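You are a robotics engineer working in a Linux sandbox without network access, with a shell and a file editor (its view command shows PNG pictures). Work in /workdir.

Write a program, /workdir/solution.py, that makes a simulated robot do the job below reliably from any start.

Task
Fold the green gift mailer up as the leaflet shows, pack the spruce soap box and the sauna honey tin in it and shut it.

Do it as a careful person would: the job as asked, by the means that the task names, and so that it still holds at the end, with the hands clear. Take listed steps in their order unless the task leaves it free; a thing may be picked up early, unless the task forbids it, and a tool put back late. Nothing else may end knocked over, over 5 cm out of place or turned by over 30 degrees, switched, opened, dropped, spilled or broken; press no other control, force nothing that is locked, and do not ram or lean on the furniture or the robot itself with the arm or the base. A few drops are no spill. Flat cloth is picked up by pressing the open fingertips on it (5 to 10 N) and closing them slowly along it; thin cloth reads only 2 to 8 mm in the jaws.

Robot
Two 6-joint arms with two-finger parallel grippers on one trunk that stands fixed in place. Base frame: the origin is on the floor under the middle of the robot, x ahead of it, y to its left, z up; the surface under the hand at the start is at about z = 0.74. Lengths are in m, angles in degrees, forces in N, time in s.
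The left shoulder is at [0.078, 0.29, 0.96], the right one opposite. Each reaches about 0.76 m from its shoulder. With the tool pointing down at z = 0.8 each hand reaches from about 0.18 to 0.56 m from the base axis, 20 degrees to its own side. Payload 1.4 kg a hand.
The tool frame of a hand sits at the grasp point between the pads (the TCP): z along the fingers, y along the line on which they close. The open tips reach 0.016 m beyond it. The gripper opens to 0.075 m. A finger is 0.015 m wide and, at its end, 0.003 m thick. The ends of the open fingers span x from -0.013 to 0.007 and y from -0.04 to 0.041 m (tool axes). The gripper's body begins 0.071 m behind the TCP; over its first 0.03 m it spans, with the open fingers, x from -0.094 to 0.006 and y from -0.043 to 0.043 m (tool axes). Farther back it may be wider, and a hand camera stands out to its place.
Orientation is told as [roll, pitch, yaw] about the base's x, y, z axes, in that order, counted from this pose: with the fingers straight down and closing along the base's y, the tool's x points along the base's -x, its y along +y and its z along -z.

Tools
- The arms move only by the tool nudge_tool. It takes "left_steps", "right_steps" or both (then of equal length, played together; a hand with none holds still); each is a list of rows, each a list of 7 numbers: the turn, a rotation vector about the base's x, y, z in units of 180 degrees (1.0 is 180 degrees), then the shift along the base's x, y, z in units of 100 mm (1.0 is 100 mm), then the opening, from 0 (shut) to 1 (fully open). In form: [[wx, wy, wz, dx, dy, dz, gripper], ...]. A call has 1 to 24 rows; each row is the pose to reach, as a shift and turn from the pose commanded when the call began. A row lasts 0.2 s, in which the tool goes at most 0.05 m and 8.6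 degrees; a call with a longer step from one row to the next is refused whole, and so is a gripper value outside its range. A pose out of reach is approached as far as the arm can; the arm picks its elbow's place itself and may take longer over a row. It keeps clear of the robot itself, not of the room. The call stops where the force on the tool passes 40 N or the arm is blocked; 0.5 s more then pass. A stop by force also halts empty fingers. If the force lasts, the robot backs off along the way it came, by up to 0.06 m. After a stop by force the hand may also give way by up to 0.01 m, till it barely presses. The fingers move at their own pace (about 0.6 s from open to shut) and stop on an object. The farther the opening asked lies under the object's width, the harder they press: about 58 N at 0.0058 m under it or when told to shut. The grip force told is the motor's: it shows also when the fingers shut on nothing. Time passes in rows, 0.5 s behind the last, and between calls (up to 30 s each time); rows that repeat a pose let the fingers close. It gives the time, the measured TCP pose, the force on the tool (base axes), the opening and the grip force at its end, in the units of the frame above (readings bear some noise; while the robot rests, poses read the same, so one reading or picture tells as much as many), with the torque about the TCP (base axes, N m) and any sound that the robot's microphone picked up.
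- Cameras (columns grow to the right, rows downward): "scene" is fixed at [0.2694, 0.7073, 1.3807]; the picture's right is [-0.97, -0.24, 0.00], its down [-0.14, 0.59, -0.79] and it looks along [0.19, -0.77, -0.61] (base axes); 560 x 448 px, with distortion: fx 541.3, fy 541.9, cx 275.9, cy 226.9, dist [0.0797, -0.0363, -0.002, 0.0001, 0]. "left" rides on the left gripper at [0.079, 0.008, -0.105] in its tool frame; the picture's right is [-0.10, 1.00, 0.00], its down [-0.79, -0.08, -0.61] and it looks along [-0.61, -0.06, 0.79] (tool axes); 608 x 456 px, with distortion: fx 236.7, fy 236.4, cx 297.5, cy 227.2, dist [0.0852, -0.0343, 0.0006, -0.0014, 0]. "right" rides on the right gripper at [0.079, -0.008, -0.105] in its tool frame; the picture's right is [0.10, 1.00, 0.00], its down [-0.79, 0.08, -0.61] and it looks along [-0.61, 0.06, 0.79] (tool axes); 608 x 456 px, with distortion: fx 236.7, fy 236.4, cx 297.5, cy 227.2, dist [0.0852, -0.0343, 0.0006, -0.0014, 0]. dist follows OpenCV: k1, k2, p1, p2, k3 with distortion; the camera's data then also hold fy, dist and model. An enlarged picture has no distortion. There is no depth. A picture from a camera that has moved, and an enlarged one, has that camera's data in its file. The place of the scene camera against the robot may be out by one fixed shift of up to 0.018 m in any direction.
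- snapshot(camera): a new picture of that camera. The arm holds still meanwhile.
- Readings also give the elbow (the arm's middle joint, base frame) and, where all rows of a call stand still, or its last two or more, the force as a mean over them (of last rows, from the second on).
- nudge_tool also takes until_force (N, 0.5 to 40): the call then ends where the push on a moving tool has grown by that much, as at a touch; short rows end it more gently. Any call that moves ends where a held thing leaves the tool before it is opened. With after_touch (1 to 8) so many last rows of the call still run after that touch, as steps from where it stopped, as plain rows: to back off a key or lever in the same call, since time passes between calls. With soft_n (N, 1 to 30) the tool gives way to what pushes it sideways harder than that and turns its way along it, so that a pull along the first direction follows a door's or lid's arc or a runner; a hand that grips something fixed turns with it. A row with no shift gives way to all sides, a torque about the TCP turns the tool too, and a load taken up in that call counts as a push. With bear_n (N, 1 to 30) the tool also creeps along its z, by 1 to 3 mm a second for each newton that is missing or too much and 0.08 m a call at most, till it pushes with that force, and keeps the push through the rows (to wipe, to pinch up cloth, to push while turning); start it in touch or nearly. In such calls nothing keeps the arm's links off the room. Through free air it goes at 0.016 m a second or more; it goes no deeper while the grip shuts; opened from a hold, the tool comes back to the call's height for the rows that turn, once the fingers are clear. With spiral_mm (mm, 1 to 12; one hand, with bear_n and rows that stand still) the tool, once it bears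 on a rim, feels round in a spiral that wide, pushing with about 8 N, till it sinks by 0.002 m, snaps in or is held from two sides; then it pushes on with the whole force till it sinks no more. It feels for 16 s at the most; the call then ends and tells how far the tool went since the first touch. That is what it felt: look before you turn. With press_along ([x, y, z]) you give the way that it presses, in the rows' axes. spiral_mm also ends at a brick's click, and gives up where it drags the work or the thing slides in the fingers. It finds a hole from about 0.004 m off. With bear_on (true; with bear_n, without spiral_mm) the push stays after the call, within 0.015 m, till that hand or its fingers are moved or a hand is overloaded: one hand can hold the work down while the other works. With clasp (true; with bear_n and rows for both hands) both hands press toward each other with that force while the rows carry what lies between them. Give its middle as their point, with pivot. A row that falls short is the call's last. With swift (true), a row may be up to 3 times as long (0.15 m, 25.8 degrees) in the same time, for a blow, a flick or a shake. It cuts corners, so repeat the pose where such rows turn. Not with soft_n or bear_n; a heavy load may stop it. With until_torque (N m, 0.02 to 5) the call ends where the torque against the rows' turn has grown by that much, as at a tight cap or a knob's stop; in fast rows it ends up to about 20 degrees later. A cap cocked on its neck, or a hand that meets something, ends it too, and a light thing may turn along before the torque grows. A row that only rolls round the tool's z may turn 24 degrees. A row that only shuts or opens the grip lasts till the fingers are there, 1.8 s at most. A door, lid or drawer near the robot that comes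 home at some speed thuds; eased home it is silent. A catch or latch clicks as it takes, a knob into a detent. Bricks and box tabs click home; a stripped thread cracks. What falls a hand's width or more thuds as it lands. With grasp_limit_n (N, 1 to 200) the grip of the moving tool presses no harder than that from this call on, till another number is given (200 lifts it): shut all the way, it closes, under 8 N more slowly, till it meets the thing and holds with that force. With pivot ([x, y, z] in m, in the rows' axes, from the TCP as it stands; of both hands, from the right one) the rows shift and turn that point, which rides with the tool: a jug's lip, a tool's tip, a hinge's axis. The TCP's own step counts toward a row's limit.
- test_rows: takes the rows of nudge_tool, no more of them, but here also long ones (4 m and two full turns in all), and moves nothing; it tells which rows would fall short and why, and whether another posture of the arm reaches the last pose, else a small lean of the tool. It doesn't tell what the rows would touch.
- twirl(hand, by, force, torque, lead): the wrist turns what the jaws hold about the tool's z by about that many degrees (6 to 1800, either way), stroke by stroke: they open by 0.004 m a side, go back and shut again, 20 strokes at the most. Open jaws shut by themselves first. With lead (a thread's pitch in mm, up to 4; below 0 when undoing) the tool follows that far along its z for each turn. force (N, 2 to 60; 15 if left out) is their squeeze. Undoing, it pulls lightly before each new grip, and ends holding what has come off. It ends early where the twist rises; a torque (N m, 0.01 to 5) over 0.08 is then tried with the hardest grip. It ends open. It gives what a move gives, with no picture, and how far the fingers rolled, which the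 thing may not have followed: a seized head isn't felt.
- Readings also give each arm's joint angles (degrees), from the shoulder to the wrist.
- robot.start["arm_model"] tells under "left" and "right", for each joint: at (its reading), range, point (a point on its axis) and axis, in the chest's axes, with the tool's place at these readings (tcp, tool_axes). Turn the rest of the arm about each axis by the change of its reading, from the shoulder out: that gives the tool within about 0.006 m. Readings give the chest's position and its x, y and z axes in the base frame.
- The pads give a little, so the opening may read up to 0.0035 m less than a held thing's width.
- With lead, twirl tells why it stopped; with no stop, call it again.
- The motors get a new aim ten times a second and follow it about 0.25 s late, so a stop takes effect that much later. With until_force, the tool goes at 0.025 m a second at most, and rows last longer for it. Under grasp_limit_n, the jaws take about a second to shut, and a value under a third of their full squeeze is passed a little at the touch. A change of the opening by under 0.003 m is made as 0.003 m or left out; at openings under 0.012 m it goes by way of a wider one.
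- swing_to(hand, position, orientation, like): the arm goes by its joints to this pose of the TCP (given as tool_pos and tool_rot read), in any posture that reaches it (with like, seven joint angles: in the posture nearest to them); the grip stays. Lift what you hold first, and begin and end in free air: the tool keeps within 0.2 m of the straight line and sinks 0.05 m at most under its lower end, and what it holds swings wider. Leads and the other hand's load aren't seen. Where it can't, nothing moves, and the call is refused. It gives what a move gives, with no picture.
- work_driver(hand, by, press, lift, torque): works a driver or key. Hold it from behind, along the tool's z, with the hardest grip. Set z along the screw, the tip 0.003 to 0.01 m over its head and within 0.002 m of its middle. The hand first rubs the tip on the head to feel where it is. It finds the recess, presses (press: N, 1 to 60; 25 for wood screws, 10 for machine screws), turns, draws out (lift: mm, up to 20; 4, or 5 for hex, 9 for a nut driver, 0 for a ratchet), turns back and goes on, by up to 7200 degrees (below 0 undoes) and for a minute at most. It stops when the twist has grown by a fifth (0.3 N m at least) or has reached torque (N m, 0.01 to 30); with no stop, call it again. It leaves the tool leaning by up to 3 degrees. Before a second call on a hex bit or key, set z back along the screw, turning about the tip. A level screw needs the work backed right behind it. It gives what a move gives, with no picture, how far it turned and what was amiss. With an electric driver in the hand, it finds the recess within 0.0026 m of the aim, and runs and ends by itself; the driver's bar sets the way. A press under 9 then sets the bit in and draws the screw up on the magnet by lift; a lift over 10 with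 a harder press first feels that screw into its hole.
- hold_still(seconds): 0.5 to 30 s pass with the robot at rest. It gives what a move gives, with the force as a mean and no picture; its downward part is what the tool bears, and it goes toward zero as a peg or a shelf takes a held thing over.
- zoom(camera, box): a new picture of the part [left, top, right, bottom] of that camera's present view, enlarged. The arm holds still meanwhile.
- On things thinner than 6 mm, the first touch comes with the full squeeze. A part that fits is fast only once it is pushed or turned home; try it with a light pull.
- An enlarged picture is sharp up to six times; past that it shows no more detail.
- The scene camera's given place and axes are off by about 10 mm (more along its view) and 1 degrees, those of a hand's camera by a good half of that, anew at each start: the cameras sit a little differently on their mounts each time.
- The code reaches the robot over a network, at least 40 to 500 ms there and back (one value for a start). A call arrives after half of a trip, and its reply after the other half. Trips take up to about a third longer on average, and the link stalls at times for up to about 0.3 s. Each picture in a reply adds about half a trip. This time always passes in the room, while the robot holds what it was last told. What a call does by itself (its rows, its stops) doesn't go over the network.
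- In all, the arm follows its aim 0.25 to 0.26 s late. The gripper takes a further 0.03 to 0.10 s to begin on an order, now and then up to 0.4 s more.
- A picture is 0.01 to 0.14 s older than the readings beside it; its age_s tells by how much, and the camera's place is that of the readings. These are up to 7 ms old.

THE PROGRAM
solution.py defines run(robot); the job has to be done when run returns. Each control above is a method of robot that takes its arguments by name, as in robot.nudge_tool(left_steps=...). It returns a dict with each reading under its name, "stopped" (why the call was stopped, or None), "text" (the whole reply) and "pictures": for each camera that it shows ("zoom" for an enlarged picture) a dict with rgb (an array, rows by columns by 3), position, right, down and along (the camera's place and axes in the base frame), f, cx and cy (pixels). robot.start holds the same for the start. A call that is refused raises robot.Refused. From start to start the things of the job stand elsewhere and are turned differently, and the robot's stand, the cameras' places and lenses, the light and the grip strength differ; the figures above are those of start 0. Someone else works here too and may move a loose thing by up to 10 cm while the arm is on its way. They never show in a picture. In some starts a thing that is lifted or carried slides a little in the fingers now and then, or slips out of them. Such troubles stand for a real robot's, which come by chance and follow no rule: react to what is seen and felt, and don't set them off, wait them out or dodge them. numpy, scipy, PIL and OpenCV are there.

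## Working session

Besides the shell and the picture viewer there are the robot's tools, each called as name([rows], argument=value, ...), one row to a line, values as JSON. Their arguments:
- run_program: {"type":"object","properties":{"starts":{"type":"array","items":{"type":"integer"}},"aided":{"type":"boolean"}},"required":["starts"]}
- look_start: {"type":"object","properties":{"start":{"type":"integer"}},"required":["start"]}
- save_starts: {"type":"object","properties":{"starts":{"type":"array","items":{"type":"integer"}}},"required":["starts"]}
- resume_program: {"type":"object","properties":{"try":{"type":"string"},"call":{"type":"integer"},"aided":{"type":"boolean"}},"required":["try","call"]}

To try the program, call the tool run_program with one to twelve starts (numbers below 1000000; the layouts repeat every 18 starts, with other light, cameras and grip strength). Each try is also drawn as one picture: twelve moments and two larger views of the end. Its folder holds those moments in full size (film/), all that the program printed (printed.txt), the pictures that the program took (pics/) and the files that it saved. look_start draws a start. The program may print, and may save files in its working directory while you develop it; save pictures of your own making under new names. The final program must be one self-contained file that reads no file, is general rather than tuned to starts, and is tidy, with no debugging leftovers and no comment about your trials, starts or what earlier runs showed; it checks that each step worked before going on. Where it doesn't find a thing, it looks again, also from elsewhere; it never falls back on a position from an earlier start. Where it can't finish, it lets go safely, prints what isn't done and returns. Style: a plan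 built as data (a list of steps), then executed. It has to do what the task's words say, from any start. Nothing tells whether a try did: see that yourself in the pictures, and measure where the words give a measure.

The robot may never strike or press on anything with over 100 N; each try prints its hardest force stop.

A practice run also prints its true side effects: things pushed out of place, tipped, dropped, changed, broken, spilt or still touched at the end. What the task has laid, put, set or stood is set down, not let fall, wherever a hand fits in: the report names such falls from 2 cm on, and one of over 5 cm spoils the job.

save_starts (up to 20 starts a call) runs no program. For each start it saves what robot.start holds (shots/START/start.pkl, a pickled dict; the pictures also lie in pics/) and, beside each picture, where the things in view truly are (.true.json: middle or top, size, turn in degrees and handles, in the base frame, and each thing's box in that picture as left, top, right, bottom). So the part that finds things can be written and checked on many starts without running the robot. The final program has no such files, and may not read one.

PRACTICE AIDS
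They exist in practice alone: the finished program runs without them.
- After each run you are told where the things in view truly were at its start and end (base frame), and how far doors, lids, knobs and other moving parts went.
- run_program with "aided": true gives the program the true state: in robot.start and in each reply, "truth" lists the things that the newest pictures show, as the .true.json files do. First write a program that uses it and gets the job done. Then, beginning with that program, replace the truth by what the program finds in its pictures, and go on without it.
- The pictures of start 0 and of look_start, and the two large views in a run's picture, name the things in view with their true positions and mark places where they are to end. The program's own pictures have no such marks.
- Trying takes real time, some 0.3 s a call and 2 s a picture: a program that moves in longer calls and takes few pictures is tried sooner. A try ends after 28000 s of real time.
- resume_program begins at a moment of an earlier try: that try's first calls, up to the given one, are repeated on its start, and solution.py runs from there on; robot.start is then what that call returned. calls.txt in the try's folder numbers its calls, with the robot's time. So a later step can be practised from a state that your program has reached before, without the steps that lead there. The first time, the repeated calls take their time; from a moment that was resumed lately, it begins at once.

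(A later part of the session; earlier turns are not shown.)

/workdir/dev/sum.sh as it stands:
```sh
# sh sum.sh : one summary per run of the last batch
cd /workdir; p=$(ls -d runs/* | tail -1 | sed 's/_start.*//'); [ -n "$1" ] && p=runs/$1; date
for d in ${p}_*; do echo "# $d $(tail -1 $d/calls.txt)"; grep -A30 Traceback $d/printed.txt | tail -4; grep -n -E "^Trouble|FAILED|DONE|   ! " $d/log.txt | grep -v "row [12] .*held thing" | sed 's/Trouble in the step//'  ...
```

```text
truly, at the start (base frame, m): green gift mailer middle [0.284, -0.105, 0.741], turned -79.0 degrees; spruce soap box middle [0.294, 0.262, 0.753], turned -99.0 degrees; green gift mailer inside top [0.287, -0.104, 0.743], turned -79.0 degrees; sauna honey tin middle [0.385, 0.24, 0.753], turned -109.0 degrees; small order tray middle [0.338, 0.252, 0.745], turned -103.0 degrees; green gift mailer back wall middle [0.367, -0.089, 0.741], turned to -0.0 degrees (shut 90.0, open 0.0); green gift mailer right back ear middle [0.386, -0.196, 0.741], turned to 0.0 degrees (shut 90.0, open 0.0); green gift mailer right outer wall middle [0.306, -0.222, 0.741], turned to -0.0 degrees (shut 90.0, open 0.0); green gift mailer front wall middle [0.201, -0.121, 0.741], turned to 0.0 degrees (shut 90.0, open 0.0); green gift mailer right wall top middle [0.313, -0.255, 0.741], turned to 0.0 degrees (shut 90.0, open 0.0); green gift mailer lid middle [0.448, -0.073, 0.741], turned to -0.0 degrees (shut 90.0, open 0.0); green gift mailer right front ear middle [0.223, -0.228, 0.741], turned to -0.0 degrees (shut 90.0, open 0.0); green gift mailer left back ear middle [0.344, 0.018, 0.741], turned to 0.0 degrees (shut 90.0, open 0.0); green gift mailer left outer wall middle [0.261, 0.012, 0.741], turned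 to -0.0 degrees (shut 90.0, open 0.0); green gift mailer right lid wing middle [0.467, -0.17, 0.741], turned to 0.0 degrees (shut 90.0, open 0.0); green gift mailer right inner wall middle [0.319, -0.288, 0.741], turned to 0.0 degrees (shut 90.0, open 0.0)
truly, at the end (base frame, m): green gift mailer middle [0.423, -0.05, 0.741], turned -97.0 degrees; spruce soap box middle [0.43, -0.088, 0.752], turned -8.0 degrees; green gift mailer inside top [0.427, -0.05, 0.743], turned -97.0 degrees; sauna honey tin middle [0.429, -0.017, 0.752], turned -108.0 degrees; green gift mailer right wall top middle [0.412, -0.134, 0.803], turned to 79.9 degrees (shut 90.0, open 0.0); green gift mailer right outer wall middle [0.412, -0.137, 0.772], turned to 89.6 degrees (shut 90.0, open 0.0); green gift mailer right lid wing middle [0.414, -0.126, 0.778], turned to 90.4 degrees (shut 90.0, open 0.0); green gift mailer right inner wall middle [0.413, -0.13, 0.774], turned to 99.3 degrees (shut 90.0, open 0.0); green gift mailer lid middle [0.424, -0.05, 0.8], turned to 91.5 degrees (shut 90.0, open 0.0); green gift mailer left wall top middle [0.434, 0.035, 0.803], turned to 83.4 degrees (shut 90.0, open 0.0); small order tray middle [0.338, 0.252, 0.745], turned -103.0 degrees; green gift mailer left outer wall middle [0.434, 0.038, 0.772], turned to 89.6 degrees (shut 90.0, open 0.0); green gift mailer tuck flap middle [0.372, -0.043, 0.771], turned to 88.1 degrees (shut 90.0, open 0.0); green gift mailer front wall middle [0.369, -0.043, 0.772], turned to 89.3 degrees (shut 90.0, open 0.0); green gift mailer left inner wall middle [0.433, 0.031, 0.773], turned to 95.9 degrees (shut 90.0, open 0.0); green gift mailer left lid wing middle [0.434, 0.023, 0.778], turned to 99.7 degrees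 (shut 90.0, open 0.0)
truly, parts that move: green gift mailer back wall turns from 90 (shut) to 0 (open) degrees: -0 at the start, -0 to 153.4 on the way, 91.1 at the end; green gift mailer right back ear turns from 90 (shut) to 0 (open) degrees: 0 at the start, -40.7 to 172 on the way, 89.5 at the end; green gift mailer right outer wall turns from 90 (shut) to 0 (open) degrees: -0 at the start, -0 to 90.6 on the way, 89.6 at the end; green gift mailer front wall turns from 90 (shut) to 0 (open) degrees: 0 at the start, -0.1 to 155.6 on the way, 89.3 at the end; green gift mailer right wall top turns from 90 (shut) to 0 (open) degrees: 0 at the start, -0.3 to 99.3 on the way, 79.9 at the end; green gift mailer lid turns from 90 (shut) to 0 (open) degrees: -0 at the start, -16.8 to 91.5 on the way, 91.5 at the end; green gift mailer right front ear turns from 90 (shut) to 0 (open) degrees: -0 at the start, -45.5 to 172 on the way, 89.5 at the end; green gift mailer left back ear turns from 90 (shut) to 0 (open) degrees: 0 at the start, -40.7 to 161 on the way, 90 at the end

start 36: the program ran to its end; ended at 585 s after 465 calls; force stops 0; side effects: none; picture: runs/095_start36/film.png
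truly, at the start (base frame, m): green gift mailer middle [0.276, -0.104, 0.741], turned -76.0 degrees; spruce soap box middle [0.388, 0.231, 0.753], turned 119.0 degrees; green gift mailer inside top [0.28, -0.103, 0.743], turned -76.0 degrees; sauna honey tin middle [0.304, 0.191, 0.753], turned 109.0 degrees; green gift mailer front wall middle [0.194, -0.124, 0.741], turned to 0.0 degrees (shut 90.0, open 0.0); green gift mailer back wall middle [0.358, -0.084, 0.741], turned to -0.0 degrees (shut 90.0, open 0.0); green gift mailer left outer wall middle [0.248, 0.011, 0.741], turned to -0.0 degrees (shut 90.0, open 0.0); green gift mailer left front ear middle [0.169, -0.019, 0.741], turned to -0.0 degrees (shut 90.0, open 0.0); green gift mailer left back ear middle [0.331, 0.021, 0.741], turned to 0.0 degrees (shut 90.0, open 0.0); green gift mailer left wall top middle [0.24, 0.044, 0.741], turned to 0.0 degrees (shut 90.0, open 0.0); green gift mailer right outer wall middle [0.304, -0.22, 0.741], turned to -0.0 degrees (shut 90.0, open 0.0); small order tray middle [0.348, 0.212, 0.745], turned 115.0 degrees; green gift mailer right front ear middle [0.221, -0.23, 0.741], turned to -0.0 degrees (shut 90.0, open 0.0); green gift mailer left inner wall middle [0.232, 0.076, 0.741], turned to 0.0 degrees (shut 90.0, open 0.0); green gift mailer right back ear middle [0.383, -0.19, 0.741], turned to 0.0 degrees (shut 90.0, open 0.0); green gift mailer right wall top middle [0.313, -0.253, 0.741], turned to 0.0 degrees (shut 90.0, open 0.0)
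truly, at the end (base frame, m): green gift mailer middle [0.396, -0.067, 0.741], turned -99.0 degrees; spruce soap box middle [0.402, -0.101, 0.752], turned 171.0 degrees; green gift mailer inside top [0.4, -0.068, 0.743], turned -99.0 degrees; sauna honey tin middle [0.403, -0.032, 0.752], turned 152.0 degrees; green gift mailer right wall top middle [0.382, -0.151, 0.803], turned to 80.0 degrees (shut 90.0, open 0.0); green gift mailer right outer wall middle [0.382, -0.154, 0.772], turned to 89.6 degrees (shut 90.0, open 0.0); green gift mailer right inner wall middle [0.383, -0.147, 0.774], turned to 99.2 degrees (shut 90.0, open 0.0); green gift mailer right lid wing middle [0.385, -0.139, 0.778], turned to 99.6 degrees (shut 90.0, open 0.0); small order tray middle [0.351, 0.212, 0.745], turned 117.0 degrees; green gift mailer lid middle [0.396, -0.067, 0.8], turned to 91.5 degrees (shut 90.0, open 0.0); green gift mailer left wall top middle [0.41, 0.017, 0.803], turned to 79.9 degrees (shut 90.0, open 0.0); green gift mailer tuck flap middle [0.345, -0.059, 0.771], turned to 88.1 degrees (shut 90.0, open 0.0); green gift mailer front wall middle [0.342, -0.058, 0.772], turned to 89.4 degrees (shut 90.0, open 0.0); green gift mailer left outer wall middle [0.41, 0.02, 0.772], turned to 89.6 degrees (shut 90.0, open 0.0); green gift mailer left inner wall middle [0.409, 0.013, 0.774], turned to 99.3 degrees (shut 90.0, open 0.0); green gift mailer back wall middle [0.449, -0.076, 0.772], turned to 91.0 degrees (shut 90.0, open 0.0)
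truly, parts that move: green gift mailer front wall turns from 90 (shut) to 0 (open) degrees: 0 at the start, -0.1 to 152.4 on the way, 89.4 at the end; green gift mailer back wall turns from 90 (shut) to 0 (open) degrees: -0 at the start, -0 to 155.7 on the way, 91 at the end; green gift mailer left outer wall turns from 90 (shut) to 0 (open) degrees: -0 at the start, -0.1 to 90.5 on the way, 89.6 at the end; green gift mailer left front ear turns from 90 (shut) to 0 (open) degrees: -0 at the start, -33.2 to 167.2 on the way, 89.5 at the end; green gift mailer left back ear turns from 90 (shut) to 0 (open) degrees: 0 at the start, -46.9 to 159.8 on the way, 90 at the end; green gift mailer left wall top turns from 90 (shut) to 0 (open) degrees: 0 at the start, -0.2 to 96.2 on the way, 79.9 at the end; green gift mailer right outer wall turns from 90 (shut) to 0 (open) degrees: -0 at the start, -0 to 90.4 on the way, 89.6 at the end; green gift mailer right front ear turns from 90 (shut) to 0 (open) degrees: -0 at the start, -33.2 to 167.1 on the way, 89.5 at the end

start 37: the program ran to its end; ended at 542 s after 437 calls; force stops 0; side effects: none; picture: runs/095_start37/film.png
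truly, at the start (base frame, m): green gift mailer middle [0.377, -0.184, 0.741], turned -67.0 degrees; spruce soap box middle [0.517, 0.134, 0.753], turned 101.0 degrees; green gift mailer inside top [0.381, -0.182, 0.743], turned -67.0 degrees; sauna honey tin middle [0.425, 0.122, 0.753], turned 91.0 degrees; green gift mailer front wall middle [0.3, -0.217, 0.741], turned to 0.0 degrees (shut 90.0, open 0.0); green gift mailer right front ear middle [0.343, -0.316, 0.741], turned to -0.0 degrees (shut 90.0, open 0.0); green gift mailer right outer wall middle [0.423, -0.294, 0.741], turned to -0.0 degrees (shut 90.0, open 0.0); green gift mailer left front ear middle [0.258, -0.116, 0.741], turned to -0.0 degrees (shut 90.0, open 0.0); green gift mailer right wall top middle [0.436, -0.325, 0.741], turned to 0.0 degrees (shut 90.0, open 0.0); green gift mailer back wall middle [0.455, -0.151, 0.741], turned to -0.0 degrees (shut 90.0, open 0.0); green gift mailer left outer wall middle [0.331, -0.074, 0.741], turned to -0.0 degrees (shut 90.0, open 0.0); green gift mailer right back ear middle [0.496, -0.252, 0.741], turned to 0.0 degrees (shut 90.0, open 0.0); green gift mailer right inner wall middle [0.449, -0.356, 0.741], turned to 0.0 degrees (shut 90.0, open 0.0); green gift mailer left wall top middle [0.318, -0.043, 0.741], turned to 0.0 degrees (shut 90.0, open 0.0); green gift mailer left back ear middle [0.412, -0.052, 0.741], turned to 0.0 degrees (shut 90.0, open 0.0); green gift mailer left inner wall middle [0.305, -0.012, 0.741], turned to 0.0 degrees (shut 90.0, open 0.0)
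truly, at the end (base frame, m): green gift mailer middle [0.406, -0.05, 0.741], turned -98.0 degrees; spruce soap box middle [0.413, -0.084, 0.752], turned 172.0 degrees; green gift mailer inside top [0.41, -0.05, 0.743], turned -98.0 degrees; sauna honey tin middle [0.414, -0.023, 0.752], turned 107.0 degrees; green gift mailer right wall top middle [0.395, -0.134, 0.803], turned to 80.3 degrees (shut 90.0, open 0.0); green gift mailer right outer wall middle [0.395, -0.137, 0.772], turned to 89.6 degrees (shut 90.0, open 0.0); green gift mailer right inner wall middle [0.395, -0.13, 0.774], turned to 98.9 degrees (shut 90.0, open 0.0); green gift mailer right lid wing middle [0.397, -0.125, 0.778], turned to 92.9 degrees (shut 90.0, open 0.0); green gift mailer left wall top middle [0.418, 0.035, 0.802], turned to 94.2 degrees (shut 90.0, open 0.0); small order tray middle [0.473, 0.129, 0.745], turned 97.0 degrees; green gift mailer lid middle [0.407, -0.05, 0.8], turned to 91.5 degrees (shut 90.0, open 0.0); green gift mailer left outer wall middle [0.418, 0.038, 0.772], turned to 89.6 degrees (shut 90.0, open 0.0); green gift mailer left inner wall middle [0.417, 0.031, 0.772], turned to 85.1 degrees (shut 90.0, open 0.0); green gift mailer left lid wing middle [0.418, 0.025, 0.778], turned to 92.9 degrees (shut 90.0, open 0.0); green gift mailer tuck flap middle [0.355, -0.043, 0.771], turned to 88.1 degrees (shut 90.0, open 0.0); green gift mailer front wall middle [0.353, -0.042, 0.772], turned to 89.4 degrees (shut 90.0, open 0.0)
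truly, parts that move: green gift mailer front wall turns from 90 (shut) to 0 (open) degrees: 0 at the start, 0 to 158.7 on the way, 89.4 at the end; green gift mailer right front ear turns from 90 (shut) to 0 (open) degrees: -0 at the start, -55.3 to 166.7 on the way, 89.5 at the end; green gift mailer right outer wall turns from 90 (shut) to 0 (open) degrees: -0 at the start, -0 to 90.5 on the way, 89.6 at the end; green gift mailer left front ear turns from 90 (shut) to 0 (open) degrees: -0 at the start, -55.3 to 166.9 on the way, 89.5 at the end; green gift mailer right wall top turns from 90 (shut) to 0 (open) degrees: 0 at the start, -0.3 to 99.6 on the way, 80.3 at the end; green gift mailer back wall turns from 90 (shut) to 0 (open) degrees: -0 at the start, -0 to 155.9 on the way, 89.8 at the end; green gift mailer left outer wall turns from 90 (shut) to 0 (open) degrees: -0 at the start, -0.1 to 90.5 on the way, 89.6 at the end; green gift mailer right back ear turns from 90 (shut) to 0 (open) degrees: 0 at the start, -47.5 to 168.2 on the way, 89.5 at the end

start 38: the program ran to its end; ended at 528 s after 431 calls; force stops 0; side effects: none; picture: runs/095_start38/film.png
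truly, at the start (base frame, m): green gift mailer middle [0.302, -0.144, 0.741], turned -89.0 degrees; spruce soap box middle [0.436, 0.164, 0.753], turned 46.0 degrees; green gift mailer inside top [0.306, -0.144, 0.743], turned -89.0 degrees; sauna honey tin middle [0.374, 0.233, 0.753], turned 36.0 degrees; small order tray middle [0.406, 0.197, 0.745], turned 42.0 degrees; green gift mailer left inner wall middle [0.297, 0.042, 0.741], turned to 0.0 degrees (shut 90.0, open 0.0); green gift mailer back wall middle [0.387, -0.142, 0.741], turned to -0.0 degrees (shut 90.0, open 0.0); green gift mailer front wall middle [0.218, -0.146, 0.741], turned to -0.0 degrees (shut 90.0, open 0.0); green gift mailer left wall top middle [0.298, 0.009, 0.741], turned to 0.0 degrees (shut 90.0, open 0.0); green gift mailer left outer wall middle [0.299, -0.025, 0.741], turned to -0.0 degrees (shut 90.0, open 0.0); green gift mailer left back ear middle [0.382, -0.033, 0.741], turned to 0.0 degrees (shut 90.0, open 0.0); green gift mailer left front ear middle [0.216, -0.038, 0.741], turned to -0.0 degrees (shut 90.0, open 0.0); green gift mailer right outer wall middle [0.305, -0.263, 0.741], turned to -0.0 degrees (shut 90.0, open 0.0); green gift mailer right back ear middle [0.388, -0.251, 0.741], turned to 0.0 degrees (shut 90.0, open 0.0); green gift mailer right front ear middle [0.222, -0.255, 0.741], turned to -0.0 degrees (shut 90.0, open 0.0); green gift mailer right wall top middle [0.306, -0.297, 0.741], turned to 0.0 degrees (shut 90.0, open 0.0)
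truly, at the end (base frame, m): green gift mailer middle [0.391, -0.064, 0.741], turned -99.0 degrees; spruce soap box middle [0.397, -0.098, 0.752], turned -9.0 degrees; green gift mailer inside top [0.395, -0.065, 0.743], turned -99.0 degrees; sauna honey tin middle [0.394, -0.028, 0.752], turned 38.0 degrees; green gift mailer right wall top middle [0.378, -0.148, 0.803], turned to 79.9 degrees (shut 90.0, open 0.0); green gift mailer right outer wall middle [0.377, -0.151, 0.772], turned to 89.6 degrees (shut 90.0, open 0.0); green gift mailer right lid wing middle [0.38, -0.14, 0.778], turned to 90.6 degrees (shut 90.0, open 0.0); green gift mailer right inner wall middle [0.378, -0.144, 0.774], turned to 99.3 degrees (shut 90.0, open 0.0); small order tray middle [0.406, 0.197, 0.745], turned 42.0 degrees; green gift mailer left wall top middle [0.404, 0.02, 0.802], turned to 93.3 degrees (shut 90.0, open 0.0); green gift mailer left outer wall middle [0.404, 0.023, 0.772], turned to 89.6 degrees (shut 90.0, open 0.0); green gift mailer lid middle [0.391, -0.064, 0.8], turned to 91.5 degrees (shut 90.0, open 0.0); green gift mailer left front ear middle [0.374, 0.025, 0.771], turned to 89.5 degrees (shut 90.0, open 0.0); green gift mailer left inner wall middle [0.403, 0.016, 0.772], turned to 86.0 degrees (shut 90.0, open 0.0); green gift mailer left lid wing middle [0.403, 0.01, 0.778], turned to 93.7 degrees (shut 90.0, open 0.0); green gift mailer tuck flap middle [0.34, -0.056, 0.771], turned to 88.1 degrees (shut 90.0, open 0.0)
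truly, parts that move: green gift mailer left inner wall turns from 90 (shut) to 0 (open) degrees: 0 at the start, 0 to 110.9 on the way, 86 at the end; green gift mailer back wall turns from 90 (shut) to 0 (open) degrees: -0 at the start, -0 to 162.4 on the way, 91.1 at the end; green gift mailer front wall turns from 90 (shut) to 0 (open) degrees: -0 at the start, -0 to 158.3 on the way, 89.3 at the end; green gift mailer left wall top turns from 90 (shut) to 0 (open) degrees: 0 at the start, -0.3 to 99.5 on the way, 93.3 at the end; green gift mailer left outer wall turns from 90 (shut) to 0 (open) degrees: -0 at the start, -0 to 90.4 on the way, 89.6 at the end; green gift mailer left back ear turns from 90 (shut) to 0 (open) degrees: 0 at the start, -72.4 to 167.4 on the way, 90 at the end; green gift mailer left front ear turns from 90 (shut) to 0 (open) degrees: -0 at the start, -53.6 to 167.7 on the way, 89.5 at the end; green gift mailer right outer wall turns from 90 (shut) to 0 (open) degrees: -0 at the start, -0 to 90.5 on the way, 89.6 at the end

start 39: the program ran to its end; ended at 577 s after 459 calls; force stops 0; side effects: none; picture: runs/095_start39/film.png
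truly, at the start (base frame, m): green gift mailer middle [0.271, -0.176, 0.741], turned -124.0 degrees; spruce soap box middle [0.436, 0.217, 0.753], turned 150.0 degrees; green gift mailer inside top [0.275, -0.178, 0.743], turned -124.0 degrees; sauna honey tin middle [0.383, 0.141, 0.753], turned 140.0 degrees; green gift mailer back wall middle [0.342, -0.223, 0.741], turned to -0.0 degrees (shut 90.0, open 0.0); green gift mailer lid middle [0.41, -0.269, 0.741], turned to -0.0 degrees (shut 90.0, open 0.0); green gift mailer left back ear middle [0.401, -0.132, 0.741], turned to 0.0 degrees (shut 90.0, open 0.0); green gift mailer right back ear middle [0.28, -0.312, 0.741], turned to 0.0 degrees (shut 90.0, open 0.0); green gift mailer left outer wall middle [0.338, -0.077, 0.741], turned to -0.0 degrees (shut 90.0, open 0.0); green gift mailer left lid wing middle [0.466, -0.187, 0.741], turned to 0.0 degrees (shut 90.0, open 0.0); green gift mailer right lid wing middle [0.355, -0.352, 0.741], turned to 0.0 degrees (shut 90.0, open 0.0); green gift mailer right outer wall middle [0.205, -0.275, 0.741], turned to -0.0 degrees (shut 90.0, open 0.0); green gift mailer front wall middle [0.201, -0.129, 0.741], turned to 0.0 degrees (shut 90.0, open 0.0); green gift mailer left wall top middle [0.357, -0.049, 0.741], turned to 0.0 degrees (shut 90.0, open 0.0); water jug middle [0.385, 0.67, 0.912], turned -70.0 degrees; green gift mailer right wall top middle [0.186, -0.303, 0.741], turned to 0.0 degrees (shut 90.0, open 0.0)
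truly, at the end (base frame, m): green gift mailer middle [0.387, -0.074, 0.741], turned -99.0 degrees; spruce soap box middle [0.394, -0.109, 0.752], turned 171.0 degrees; green gift mailer inside top [0.391, -0.075, 0.743], turned -99.0 degrees; sauna honey tin middle [0.398, -0.04, 0.752], turned 156.0 degrees; green gift mailer right wall top middle [0.374, -0.158, 0.803], turned to 80.4 degrees (shut 90.0, open 0.0); green gift mailer right outer wall middle [0.373, -0.162, 0.772], turned to 89.6 degrees (shut 90.0, open 0.0); green gift mailer right inner wall middle [0.374, -0.155, 0.774], turned to 98.9 degrees (shut 90.0, open 0.0); green gift mailer right lid wing middle [0.376, -0.149, 0.778], turned to 93.1 degrees (shut 90.0, open 0.0); small order tray middle [0.411, 0.18, 0.745], turned 146.0 degrees; green gift mailer lid middle [0.388, -0.074, 0.8], turned to 91.5 degrees (shut 90.0, open 0.0); green gift mailer left wall top middle [0.401, 0.01, 0.802], turned to 93.2 degrees (shut 90.0, open 0.0); green gift mailer left outer wall middle [0.402, 0.013, 0.772], turned to 89.6 degrees (shut 90.0, open 0.0); green gift mailer tuck flap middle [0.337, -0.066, 0.771], turned to 88.1 degrees (shut 90.0, open 0.0); green gift mailer front wall middle [0.334, -0.066, 0.772], turned to 89.4 degrees (shut 90.0, open 0.0); green gift mailer left inner wall middle [0.401, 0.006, 0.772], turned to 86.1 degrees (shut 90.0, open 0.0); green gift mailer left lid wing middle [0.401, 0.0, 0.778], turned to 93.7 degrees (shut 90.0, open 0.0)
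truly, parts that move: green gift mailer back wall turns from 90 (shut) to 0 (open) degrees: -0 at the start, -0.1 to 161.8 on the way, 91 at the end; green gift mailer lid turns from 90 (shut) to 0 (open) degrees: -0 at the start, -11.2 to 91.5 on the way, 91.5 at the end; green gift mailer left back ear turns from 90 (shut) to 0 (open) degrees: 0 at the start, -69.6 to 160.6 on the way, 89.5 at the end; green gift mailer right back ear turns from 90 (shut) to 0 (open) degrees: 0 at the start, -69.6 to 164.8 on the way, 89.5 at the end; green gift mailer left outer wall turns from 90 (shut) to 0 (open) degrees: -0 at the start, -0.1 to 90.4 on the way, 89.6 at the end; green gift mailer left lid wing turns from 90 (shut) to 0 (open) degrees: 0 at the start, -1.1 to 172 on the way, 93.7 at the end; green gift mailer right lid wing turns from 90 (shut) to 0 (open) degrees: 0 at the start, -0.1 to 172 on the way, 93.1 at the end; green gift mailer right outer wall turns from 90 (shut) to 0 (open) degrees: -0 at the start, -0 to 90.4 on the way, 89.6 at the end
```

```bash
cd /workdir/dev && sh sum.sh
```

```text
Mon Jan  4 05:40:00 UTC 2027
# runs/095_start27 436 546.9 s zoom
415:DONE
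 B=89 F=90 lbe=90 lfe=89 li=86 lo=90 lt=94 lw=94 L=90 rbe=90 rfe=90 ri=101 ro=90 rt=80 rw=91 T=90 393,-68,0,-9,0
# runs/095_start28 472 587.2 s zoom
446:DONE
 B=91 F=90 lbe=90 lfe=90 li=100 lo=90 lt=80 lw=94 L=92 rbe=90 rfe=90 ri=101 ro=90 rt=80 rw=91 T=88 402,-72,0,-9,0
# runs/095_start31 423 511.8 s zoom
405:DONE
 B=91 F=90 lbe=89 lfe=90 li=100 lo=90 lt=80 lw=93 L=91 rbe=90 rfe=90 ri=101 ro=90 rt=80 rw=91 T=89 391,-72,0,-12,0
# runs/095_start33 410 498.7 s zoom
393:DONE
 B=91 F=90 lbe=89 lfe=89 li=86 lo=89 lt=94 lw=93 L=91 rbe=90 rfe=90 ri=100 ro=90 rt=80 rw=95 T=88 399,-61,0,-11,0
# runs/095_start34 458 582.3 s zoom
431:DONE
 B=91 F=90 lbe=90 lfe=90 li=96 lo=90 lt=83 lw=100 L=92 rbe=89 rfe=89 ri=101 ro=90 rt=80 rw=91 T=88 424,-50,0,-8,0
# runs/095_start35 422 517.8 s zoom
344:   ! stopped in row 3 (left hand): the held thing left the tool; the commanded pose is now the measured one []
405:DONE
 B=91 F=90 lbe=90 lfe=89 li=87 lo=90 lt=93 lw=96 L=91 rbe=90 rfe=90 ri=100 ro=90 rt=80 rw=91 T=88 398,-80,0,-12,0
# runs/095_start36 465 584.7 s zoom
439:DONE
 B=91 F=89 lbe=90 lfe=90 li=101 lo=90 lt=80 lw=93 L=91 rbe=89 rfe=89 ri=101 ro=90 rt=80 rw=100 T=88 396,-67,0,-9,0
# runs/095_start37 437 541.6 s zoom
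416:DONE
 B=91 F=91 lbe=90 lfe=90 li=86 lo=90 lt=95 lw=93 L=92 rbe=90 rfe=90 ri=100 ro=90 rt=80 rw=93 T=88 407,-50,0,-8,0
# runs/095_start38 431 527.9 s zoom
410:DONE
 B=89 F=90 lbe=90 lfe=90 li=86 lo=90 lt=94 lw=94 L=92 rbe=90 rfe=90 ri=101 ro=90 rt=80 rw=91 T=88 391,-64,0,-9,0
# runs/095_start39 459 577.0 s zoom
434:DONE
 B=89 F=90 lbe=90 lfe=90 li=86 lo=90 lt=94 lw=94 L=91 rbe=89 rfe=90 ri=100 ro=90 rt=80 rw=93 T=89 387,-74,0,-9,0
```

```bash
cd /workdir/dev && for s in 33 28 34; do grep -E "^[0-9]+ pin<hold_left" ../runs/095_start$s/log.txt | cut -c1-120; echo; done; cat src/a_geo.py src/c_see.py
```

```text
362 pin<hold_left_wall l -14,84,66 e1,-1,1 F0,1,3 g0/37.3 |
363 pin<hold_left_wall l -15,85,61 e0,0,-4 F0,1,20 g0/37.6 | li=86 lt=94
364 pin<hold_left_wall l -15,85,60 e0,1,-4 F-2,3,24 g0/36.9 |

424 pin<hold_left_wall l -17,86,65 e-2,1,-2 F0,-1,2 g0/46.2 |
425 pin<hold_left_wall l -18,87,61 e-4,2,-5 F0,0,20 g0/45.9 |
426 pin<hold_left_wall l -19,87,59 e-5,1,-6 F-1,2,24 g0/46.2 |

410 pin<hold_left_wall l -15,85,66 e0,1,0 F0,1,2 g0/39.2 |
411 pin<hold_left_wall l -15,87,60 e0,3,-5 F-2,1,21 g0/39.6 |
412 pin<hold_left_wall l -16,87,59 e-1,2,-6 F0,2,23 g0/39.5 |

import re

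import cv2
import numpy as np
from scipy.optimize import least_squares
from scipy.spatial.transform import Rotation

# Lengths are in mm, angles in degrees and forces in N. The mailer's own axes are
# U (from the front wall to the lid), V (to its left) and UP, from the middle of its base.
U, V, UP = np.eye(3)
LEFT, RIGHT = 1, -1
NAME = {LEFT: 'left', RIGHT: 'right'}
TABLE = 740.0
BACKWARD, OUTWARD, FRONTWARD = 0, 90, 180


def vec(*a):
    return np.array(a, float)


def unit(v):
    return np.asarray(v, float) / np.linalg.norm(v)


def sin(a):
    return np.sin(np.radians(a))


def cos(a):
    return np.cos(np.radians(a))


def heading(a):
    return vec(cos(a), sin(a), 0)


def turn(axis, angle=1.0):
    """Rotation matrix about an axis."""
    return cv2.Rodrigues(np.radians(np.asarray(axis, float) * angle))[0]


def turn_of(R):
    """Rotation vector of a matrix, in degrees."""
    return Rotation.from_matrix(R).as_rotvec(degrees=True)


def attitude(camera, *leans):
    """Tool axes: fingers down and the camera toward a heading, then leant by (heading, angle) pairs."""
    x = heading(camera)
    R = np.column_stack([x, np.cross(-UP, x), -UP])
    for toward, angle in leans:
        R = turn(heading(toward + 90), angle) @ R
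    return R


def leaning(hand, camera, *leans):
    """The same with the headings of the left hand, which are mirrored for the right one."""
    return attitude(hand * camera, *[(hand * toward, angle) for toward, angle in leans])


class Frame:
    """A rigid placement."""

    def __init__(self, R=np.eye(3), t=np.zeros(3)):
        self.R, self.t = np.asarray(R, float), np.asarray(t, float)

    def __call__(self, p):
        return np.asarray(p, float) @ self.R.T + self.t

    def __matmul__(self, other):
        return Frame(self.R @ other.R, self(other.t))

    @property
    def inv(self):
        return Frame(self.R.T, -self.R.T @ self.t)

    @property
    def yaw(self):
        return np.degrees(np.arctan2(self.R[1, 0], self.R[0, 0]))


def on_table(x, y, yaw, z=TABLE):
    return Frame(turn(UP, yaw), vec(x, y, z))


# ---------------------------------------------------------------- the arms
SHOULDER = {LEFT: vec(60, 300, 960), RIGHT: vec(60, -300, 960)}
UPPER_ARM, FOREARM, WRIST, TOOL, TOOL_SIDE, ELBOW_ZERO = 264.0, 252.2, 73.9, 166.4, 43.7, 13.76
JOINT_LOW, JOINT_HIGH = vec(-148, -88, 25, -88, 2, -118), vec(173, 118, 175, 88, 178, 118)
SAG = vec(0, 0.1, 0.06, 0.7, 1.9, 0.8)                      # degrees per N m that the readings miss
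DRAG = vec(0.05, 0.22, 0.17, 0.7, 0.62, 0.85)               # degrees by which friction holds a joint back
GIVE = SAG + np.degrees(1 / vec(280, 300, 250, 35, 13, 8))  # degrees per N m in all


def joints(hand, tool):
    """Joint angles that give a tool frame, or None."""
    x, _, z = tool.R.T
    w = tool.t - TOOL * z - TOOL_SIDE * x - SHOULDER[hand]
    swing = np.degrees(np.arctan2(w[1], w[0]))
    out, across = heading(swing), heading(swing + 90)
    pitch = np.degrees(np.arctan2(z @ out, z[2])) % 360
    r, h = np.hypot(w[0], w[1]) - 20 - WRIST * sin(pitch), w[2] - WRIST * cos(pitch)
    c = (r * r + h * h - UPPER_ARM ** 2 - FOREARM ** 2) / (2 * UPPER_ARM * FOREARM)
    if abs(c) > 1:
        return None
    bend = np.degrees(np.arccos(c))
    q2 = np.degrees(np.arctan2(r, h) - np.arctan2(FOREARM * sin(bend), UPPER_ARM + FOREARM * c))
    x0 = out * cos(pitch) - UP * sin(pitch)
    roll = np.degrees(np.arctan2(x @ np.cross(z, x0), x @ x0))
    side = np.degrees(np.arcsin(np.clip(z @ across, -1, 1)))
    return vec(-hand * swing, q2, bend + ELBOW_ZERO, pitch - q2 - bend - ELBOW_ZERO, 90 + hand * side, -hand * roll)


def arm_at(hand, q):
    """Tool frame, and a point on and the axis of each joint."""
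    out, across = heading(-hand * q[0]), heading(90 - hand * q[0])

    def way(a):
        return out * sin(a) + UP * cos(a)

    pitch, side = q[1] + q[2] + q[3], hand * (q[4] - 90)
    p2 = SHOULDER[hand] + 20 * out
    p3 = p2 + UPPER_ARM * way(q[1])
    p4 = p3 + FOREARM * way(q[1] + q[2] - ELBOW_ZERO)
    w = p4 + WRIST * way(pitch)
    z, x0 = way(pitch) * cos(side) + across * sin(side), way(pitch + 90)
    x = x0 * cos(q[5]) - hand * np.cross(z, x0) * sin(q[5])
    tool = Frame(np.column_stack([x, np.cross(z, x), z]), w + TOOL * z + TOOL_SIDE * x)
    points = np.array([SHOULDER[hand], p2, p3, p4, w, w])
    return tool, points, np.array([-hand * UP, across, across, across, -hand * x0, -hand * z])


def ease(hand, tool):
    """How far a tool frame keeps the joints from their limits, and the hand from the robot's body."""
    q = joints(hand, tool)
    corners = tool([(x, y, z) for x, w, z in ((-94, 50, -85), (6, 60, -70), (102, 22, -116)) for y in (-w, w)])
    stand = np.linalg.norm(np.maximum(corners[:, ::2] - (134, 844), 0), axis=1).min() - 36
    shoulder = np.linalg.norm((corners - SHOULDER[hand])[:, :2], axis=1).min() - 45
    return -99.0 if q is None else min((q - JOINT_LOW).min(), (JOINT_HIGH - q).min(), min(stand, shoulder) / 1.5)


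def within_reach(hand, tool, tip):
    """A tool frame, leant about its tip toward the shoulder where the wrist would not bend so far."""
    toward = np.cross(UP, unit((SHOULDER[hand] - tool.t) * (1, 1, 0)))
    for _ in range(30):
        q = joints(hand, tool)
        if q is not None and q[3] < JOINT_HIGH[3]:
            break
        R = turn(toward, 1) @ tool.R
        tool = Frame(R, tool(tip) - R @ tip)
    return tool


def loaded(hand, tool, at, force):
    """The command that makes the soft arm push with a force at a point while the tool stays where it is."""
    q = joints(hand, tool)
    if q is None:
        return tool
    _, points, axes = arm_at(hand, q)
    return arm_at(hand, q + GIVE * (np.cross(axes, at - points) @ force) / 1000)[0]


# ---------------------------------------------------------------- the mailer
CARD = 3.0
LID_HINGE = vec(54, 20, 62.2)


def blank():
    """Panels of the flat blank: name -> (parent, point on the crease, way from the crease, outline).
    The base and the back wall have no parent: either may rise from the table at the crease between them."""
    def box(u0, u1, v):
        return [(u0, -v), (u1, -v), (u1, v), (u0, v)]

    corner = [(252 + 20 * sin(a), 52.5 + 20 * cos(a)) for a in (0, 22.5, 45, 67.5, 90)]
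    tuck = [(219, 72.5), *corner, *[(u, -v) for u, v in corner[::-1]], (219, -72.5)]
    notch = [(-114 + 10 * sin(a), 10 * cos(a)) for a in range(0, 181, 45)]
    panels = {'base': (None, (54, 0), -U, box(-54, 54, 88)),
              'front': ('base', (-54, 0), -U, [(-114, -85), (-54, -85), (-54, 85), (-114, 85), *notch]),
              'back': (None, (54, 0), U, box(54, 114.7, 85)),
              'lid': ('back', (114.7, 0), U, box(114.7, 219, 77.5)),
              'tuck': ('lid', (219, 0), U, tuck)}
    ear = [(112, 85), (110.5, 109), (97, 135), (61.5, 135), (57, 130), (56, 85)]
    wing = [(116, 77.5), (118, 90), (124, 101), (134, 111), (146, 121), (159, 130), (192, 130), (210, 77.5)]
    inner = [(48, 156), (48, 214.5), (36, 214.5), (36, 218.5), (19, 218.5), (19, 214.5)]
    for s, side in NAME.items():
        for name, parent, v, outline in (
                ('front ear', 'front', 85, [(-u, v) for u, v in ear]), ('back ear', 'back', 85, ear),
                ('wing', 'lid', 77.5, wing),
                ('outer', 'base', 88.2, [(-54.5, 88.2), (54.5, 88.2), (54.5, 149.3), (-54.5, 149.3)]),
                ('top', side + ' outer', 149.3, [(-50.5, 149.3), (50.5, 149.3), (50.5, 156), (-50.5, 156)]),
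                ('inner', side + ' top', 156, inner + [(-u, v) for u, v in inner[::-1]])):
            panels[f'{side} {name}'] = (parent, (0, s * v), s * V, [(u, s * v) for u, v in outline])
    return panels


PANELS = blank()


def folded(angles):
    """Where each panel has gone from its place in the flat blank, for these crease angles."""
    frames = {}
    for name, (parent, point, way, _) in PANELS.items():
        R, p = turn(np.cross(way, UP), angles.get(name, 0.0)), vec(*point, CARD / 2)
        frames[name] = frames.get(parent, Frame()) @ Frame(R, p - R @ p)
    return frames


def outlines(angles):
    """The panels' outlines at these crease angles."""
    return [frame(np.pad(PANELS[name][3], ((0, 0), (0, 1)))) for name, frame in folded(angles).items()]


def polar(hinge, way, angle, radius, behind=0.0):
    """The point at a radius on a flap that lay along way from its hinge and has turned up by an angle."""
    return np.asarray(hinge, float) + radius * (way * cos(angle) + UP * sin(angle)) - behind * onward(way, angle)


def onward(way, angle):
    """The direction in which that flap turns on."""
    return UP * cos(angle) - way * sin(angle)


def on_tuck(lid, tuck, radius, behind=0.0):
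    """The point at a radius on the tuck flap of the erected box, at these crease angles."""
    return polar(polar(LID_HINGE, U, 90 + lid, 104.3), U, 90 + lid + tuck, radius, behind)


# ---------------------------------------------------------------- seeing
def sample(image, pixels):
    """Values of an image at pixel positions of any shape; nan outside."""
    flat = np.asarray(pixels, np.float32).reshape(-1, 2)
    rows = np.pad(flat, ((0, -len(flat) % 512 + 512), (0, 0))).reshape(-1, 512, 2)
    values = cv2.remap(image, rows, None, cv2.INTER_LINEAR, borderValue=(np.nan,) * 4)
    return values.reshape(-1, *image.shape[2:])[:len(flat)].reshape(np.shape(pixels)[:-1] + image.shape[2:])


class View:
    """One picture, with its lens and the camera's place as it was told."""

    def __init__(self, picture, gain=1.0):
        self.rgb = np.float32(gain * np.asarray(picture['rgb']))
        self.size = self.rgb.shape[:2]
        self.focal = vec(picture['f'], picture.get('fy') or picture['f'])
        self.centre = vec(picture['cx'], picture['cy'])
        self.dist = np.zeros(5) if picture.get('dist') is None else np.array(picture['dist'], float)
        axes = np.column_stack([picture['right'], picture['down'], picture['along']])
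        self.camera = Frame(Rotation.from_matrix(axes).as_matrix(), 1000 * np.array(picture['position']))
        r, g, b = cv2.split(cv2.GaussianBlur(self.rgb, (0, 0), 0.7))
        self.bright = np.maximum(np.maximum(r, g), b)
        self.green = g - r
        self.greenness = np.minimum(g - r, 3 * (g - b)) / (g + r + 25)
        vote = np.where(self.greenness > 0.13, 1, np.where(self.bright > 70, -1, 0)).astype(np.float32)
        self.vote = cv2.resize(vote, None, fx=0.25, fy=0.25, interpolation=cv2.INTER_AREA)

    def project(self, points):
        """Pixels of points that are given in the camera's axes."""
        z = np.maximum(points[..., 2], 5.0)
        x, y = np.clip(points[..., 0] / z, -4, 4), np.clip(points[..., 1] / z, -4, 4)
        k1, k2, p1, p2, k3 = self.dist
        r2 = np.minimum(x * x + y * y, 2.6)
        scale = 1 + r2 * (k1 + r2 * (k2 + r2 * k3))
        bent = np.stack([x * scale + 2 * p1 * x * y + p2 * (r2 + 2 * x * x),
                         y * scale + 2 * p2 * x * y + p1 * (r2 + 2 * y * y)], -1)
        return bent * self.focal + self.centre

    def cover(self, seen, shape):
        """How much green, less what is not green, lies within outlines whose axes are seen from the camera."""
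        pixels = np.round(4 * self.project(seen(np.vstack(shape))) - 6).astype(np.int32)
        mask = np.zeros(self.vote.shape, np.uint8)
        for polygon in np.split(pixels, np.cumsum([len(outline) for outline in shape[:-1]])):
            cv2.fillPoly(mask, [polygon], 1, shift=4)
        return float(np.sum(self.vote * mask))


def rim_samples(spacing=5.0):
    """Points along every panel's outline, with the outline's direction and the panel's number."""
    points, ways, owners = [], [], []
    for number, (_, _, _, outline) in enumerate(PANELS.values()):
        corners = np.column_stack([outline, np.zeros(len(outline))])
        for a, b in zip(corners, np.roll(corners, -1, 0)):
            count = int(np.linalg.norm(b - a) / spacing)
            points += [a + (b - a) * (k + 0.5) / count for k in range(count)]
            ways += [unit(b - a)] * count
            owners += [number] * count
    return np.array(points), np.array(ways), np.array(owners)


RIM, RIM_WAY, RIM_PANEL = rim_samples()


def placed(points, owners, angles):
    frames = folded(angles).values()
    R, t = np.array([f.R for f in frames]), np.array([f.t for f in frames])
    return np.einsum('nij,nj->ni', R[owners], points) + t[owners]


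def silhouette(view, seen, angles):
    """Mask of the mailer, whose axes are seen (a frame) from the camera."""
    mask = np.zeros(view.size, np.uint8)
    for face in (0, CARD):
        pixels = np.round(16 * view.project(seen(placed(RIM + face * UP, RIM_PANEL, angles)))).astype(np.int32)
        for number in range(len(PANELS)):
            cv2.fillPoly(mask, [pixels[RIM_PANEL == number]], 1, shift=4)
    return mask


def match_rim(view, seen, angles, reach):
    """Finds, across the mailer's expected silhouette and within a reach in pixels, where green ends.
    Gives points of the flat blank, their panels, the pixels found, the normals there, and how
    many points of the silhouette were not hidden."""
    mask = silhouette(view, seen, angles).astype(np.float32)
    faces = [seen(placed(RIM + face * UP, RIM_PANEL, angles)) for face in (0, CARD)]
    low, high = view.project(faces[0]), view.project(faces[1])
    way = view.project(seen(placed(RIM + RIM_WAY, RIM_PANEL, angles))) - low
    normal = way[:, ::-1] * (1, -1) / (np.linalg.norm(way, axis=1, keepdims=True) + 1e-9)
    index, normal = np.tile(np.arange(len(RIM)), 2), np.vstack([normal, -normal])
    upper = np.sum((high - low)[index] * normal, 1) > 0
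    pixel = np.where(upper[:, None], high[index], low[index])
    free = sample(mask, pixel[:, None] + normal[:, None] * vec(2.5, 5)[:, None]).max(1) < 0.3
    keep = free & (faces[0][index, 2] > 30)
    index, normal, upper, pixel = index[keep], normal[keep], upper[keep], pixel[keep]

    offsets = np.arange(-reach - 3, reach + 3.1, 0.5)
    lines = pixel[:, None] + normal[:, None] * offsets[:, None]
    green, greenness, bright = (sample(image, lines) for image in (view.green, view.greenness, view.bright))
    drop = green[:, 4:-8] - green[:, 8:-4]
    edge = (greenness[:, :-12] > 0.13) & (greenness[:, 12:] < 0.05) & (bright[:, 12:] > 70) & (drop > 8)
    score = np.where(edge, drop * (1 - 0.5 * (offsets[6:-6] / reach) ** 2), 0)
    best, rows = np.clip(score.argmax(1), 1, score.shape[1] - 2), np.arange(len(index))
    before, peak, after = (drop[rows, best + k] for k in (-1, 0, 1))
    found = (score.max(1) > 0) & np.isfinite(before + after)
    shift = offsets[6:-6][best] + 0.25 * np.clip((after - before) / np.maximum(2 * peak - before - after, 1e-3), -2, 2)
    points = RIM[index] + CARD * upper[:, None] * UP
    middle = len(offsets) // 2
    in_view = np.minimum(bright[:, middle + 6], np.where(greenness[:, middle - 6] > 0.13, 255, bright[:, middle - 6]))
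    return (points[found], RIM_PANEL[index][found], (pixel + normal * shift[:, None])[found], normal[found],
            np.sum(in_view > 70))


FINGER = np.array([(x, 0, min(16.7, 22.1 + 1.05 * x)) for x in range(-18, 5, 2)]
                  + [(6.3, 5.07 - 0.185 * z, z) for z in range(13, -14, -2)])


def mount_error(view, mount, opening):
    """How the camera truly sits against its told mount (shift and roll), from the fingers' outlines; or None."""
    shade = np.log(cv2.GaussianBlur(view.rgb[..., 1], (0, 0), 0.7) + np.maximum(view.green, 0) + 90)
    points = np.array([(FINGER + opening / 2 * V) * (1, side, 1) for side in (-1, 1)])
    pixels = view.project(mount.inv(points))
    way = np.concatenate([np.gradient(part, axis=1) for part in np.split(pixels, [12], axis=1)], axis=1)
    normals = way[..., ::-1] * [[(-1, 1)], [(1, -1)]] / np.linalg.norm(way, axis=2, keepdims=True)

    def rise(pixels):
        return np.nan_to_num(sample(shade, pixels + normals) - sample(shade, pixels - normals))

    shifts = np.mgrid[-30:31, -30:31].reshape(2, -1).T[:, None, None]
    pixels = pixels + shifts[np.minimum(rise(pixels + shifts), 0.2).sum(2).argmax(0), 0]
    error, offsets = np.zeros(4), np.arange(-2, 2.1, 0.2)
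    for _ in range(2):
        edges = pixels + normals * offsets[rise(pixels + np.multiply.outer(offsets, normals)).argmax(0), None]

        def misses(x):
            return np.sum((view.project(remounted(mount, x).inv(points)) - edges) * normals, 2).ravel()

        error = least_squares(misses, error, loss='cauchy', f_scale=0.5).x
        pixels = view.project(remounted(mount, error).inv(points))
    return error if np.mean(np.abs(misses(error)) < 0.7) > 0.75 and abs(error[3]) < 3 else None


def remounted(mount, error):
    return Frame(mount.R @ turn(UP, error[3]), mount.t + error[:3])
```

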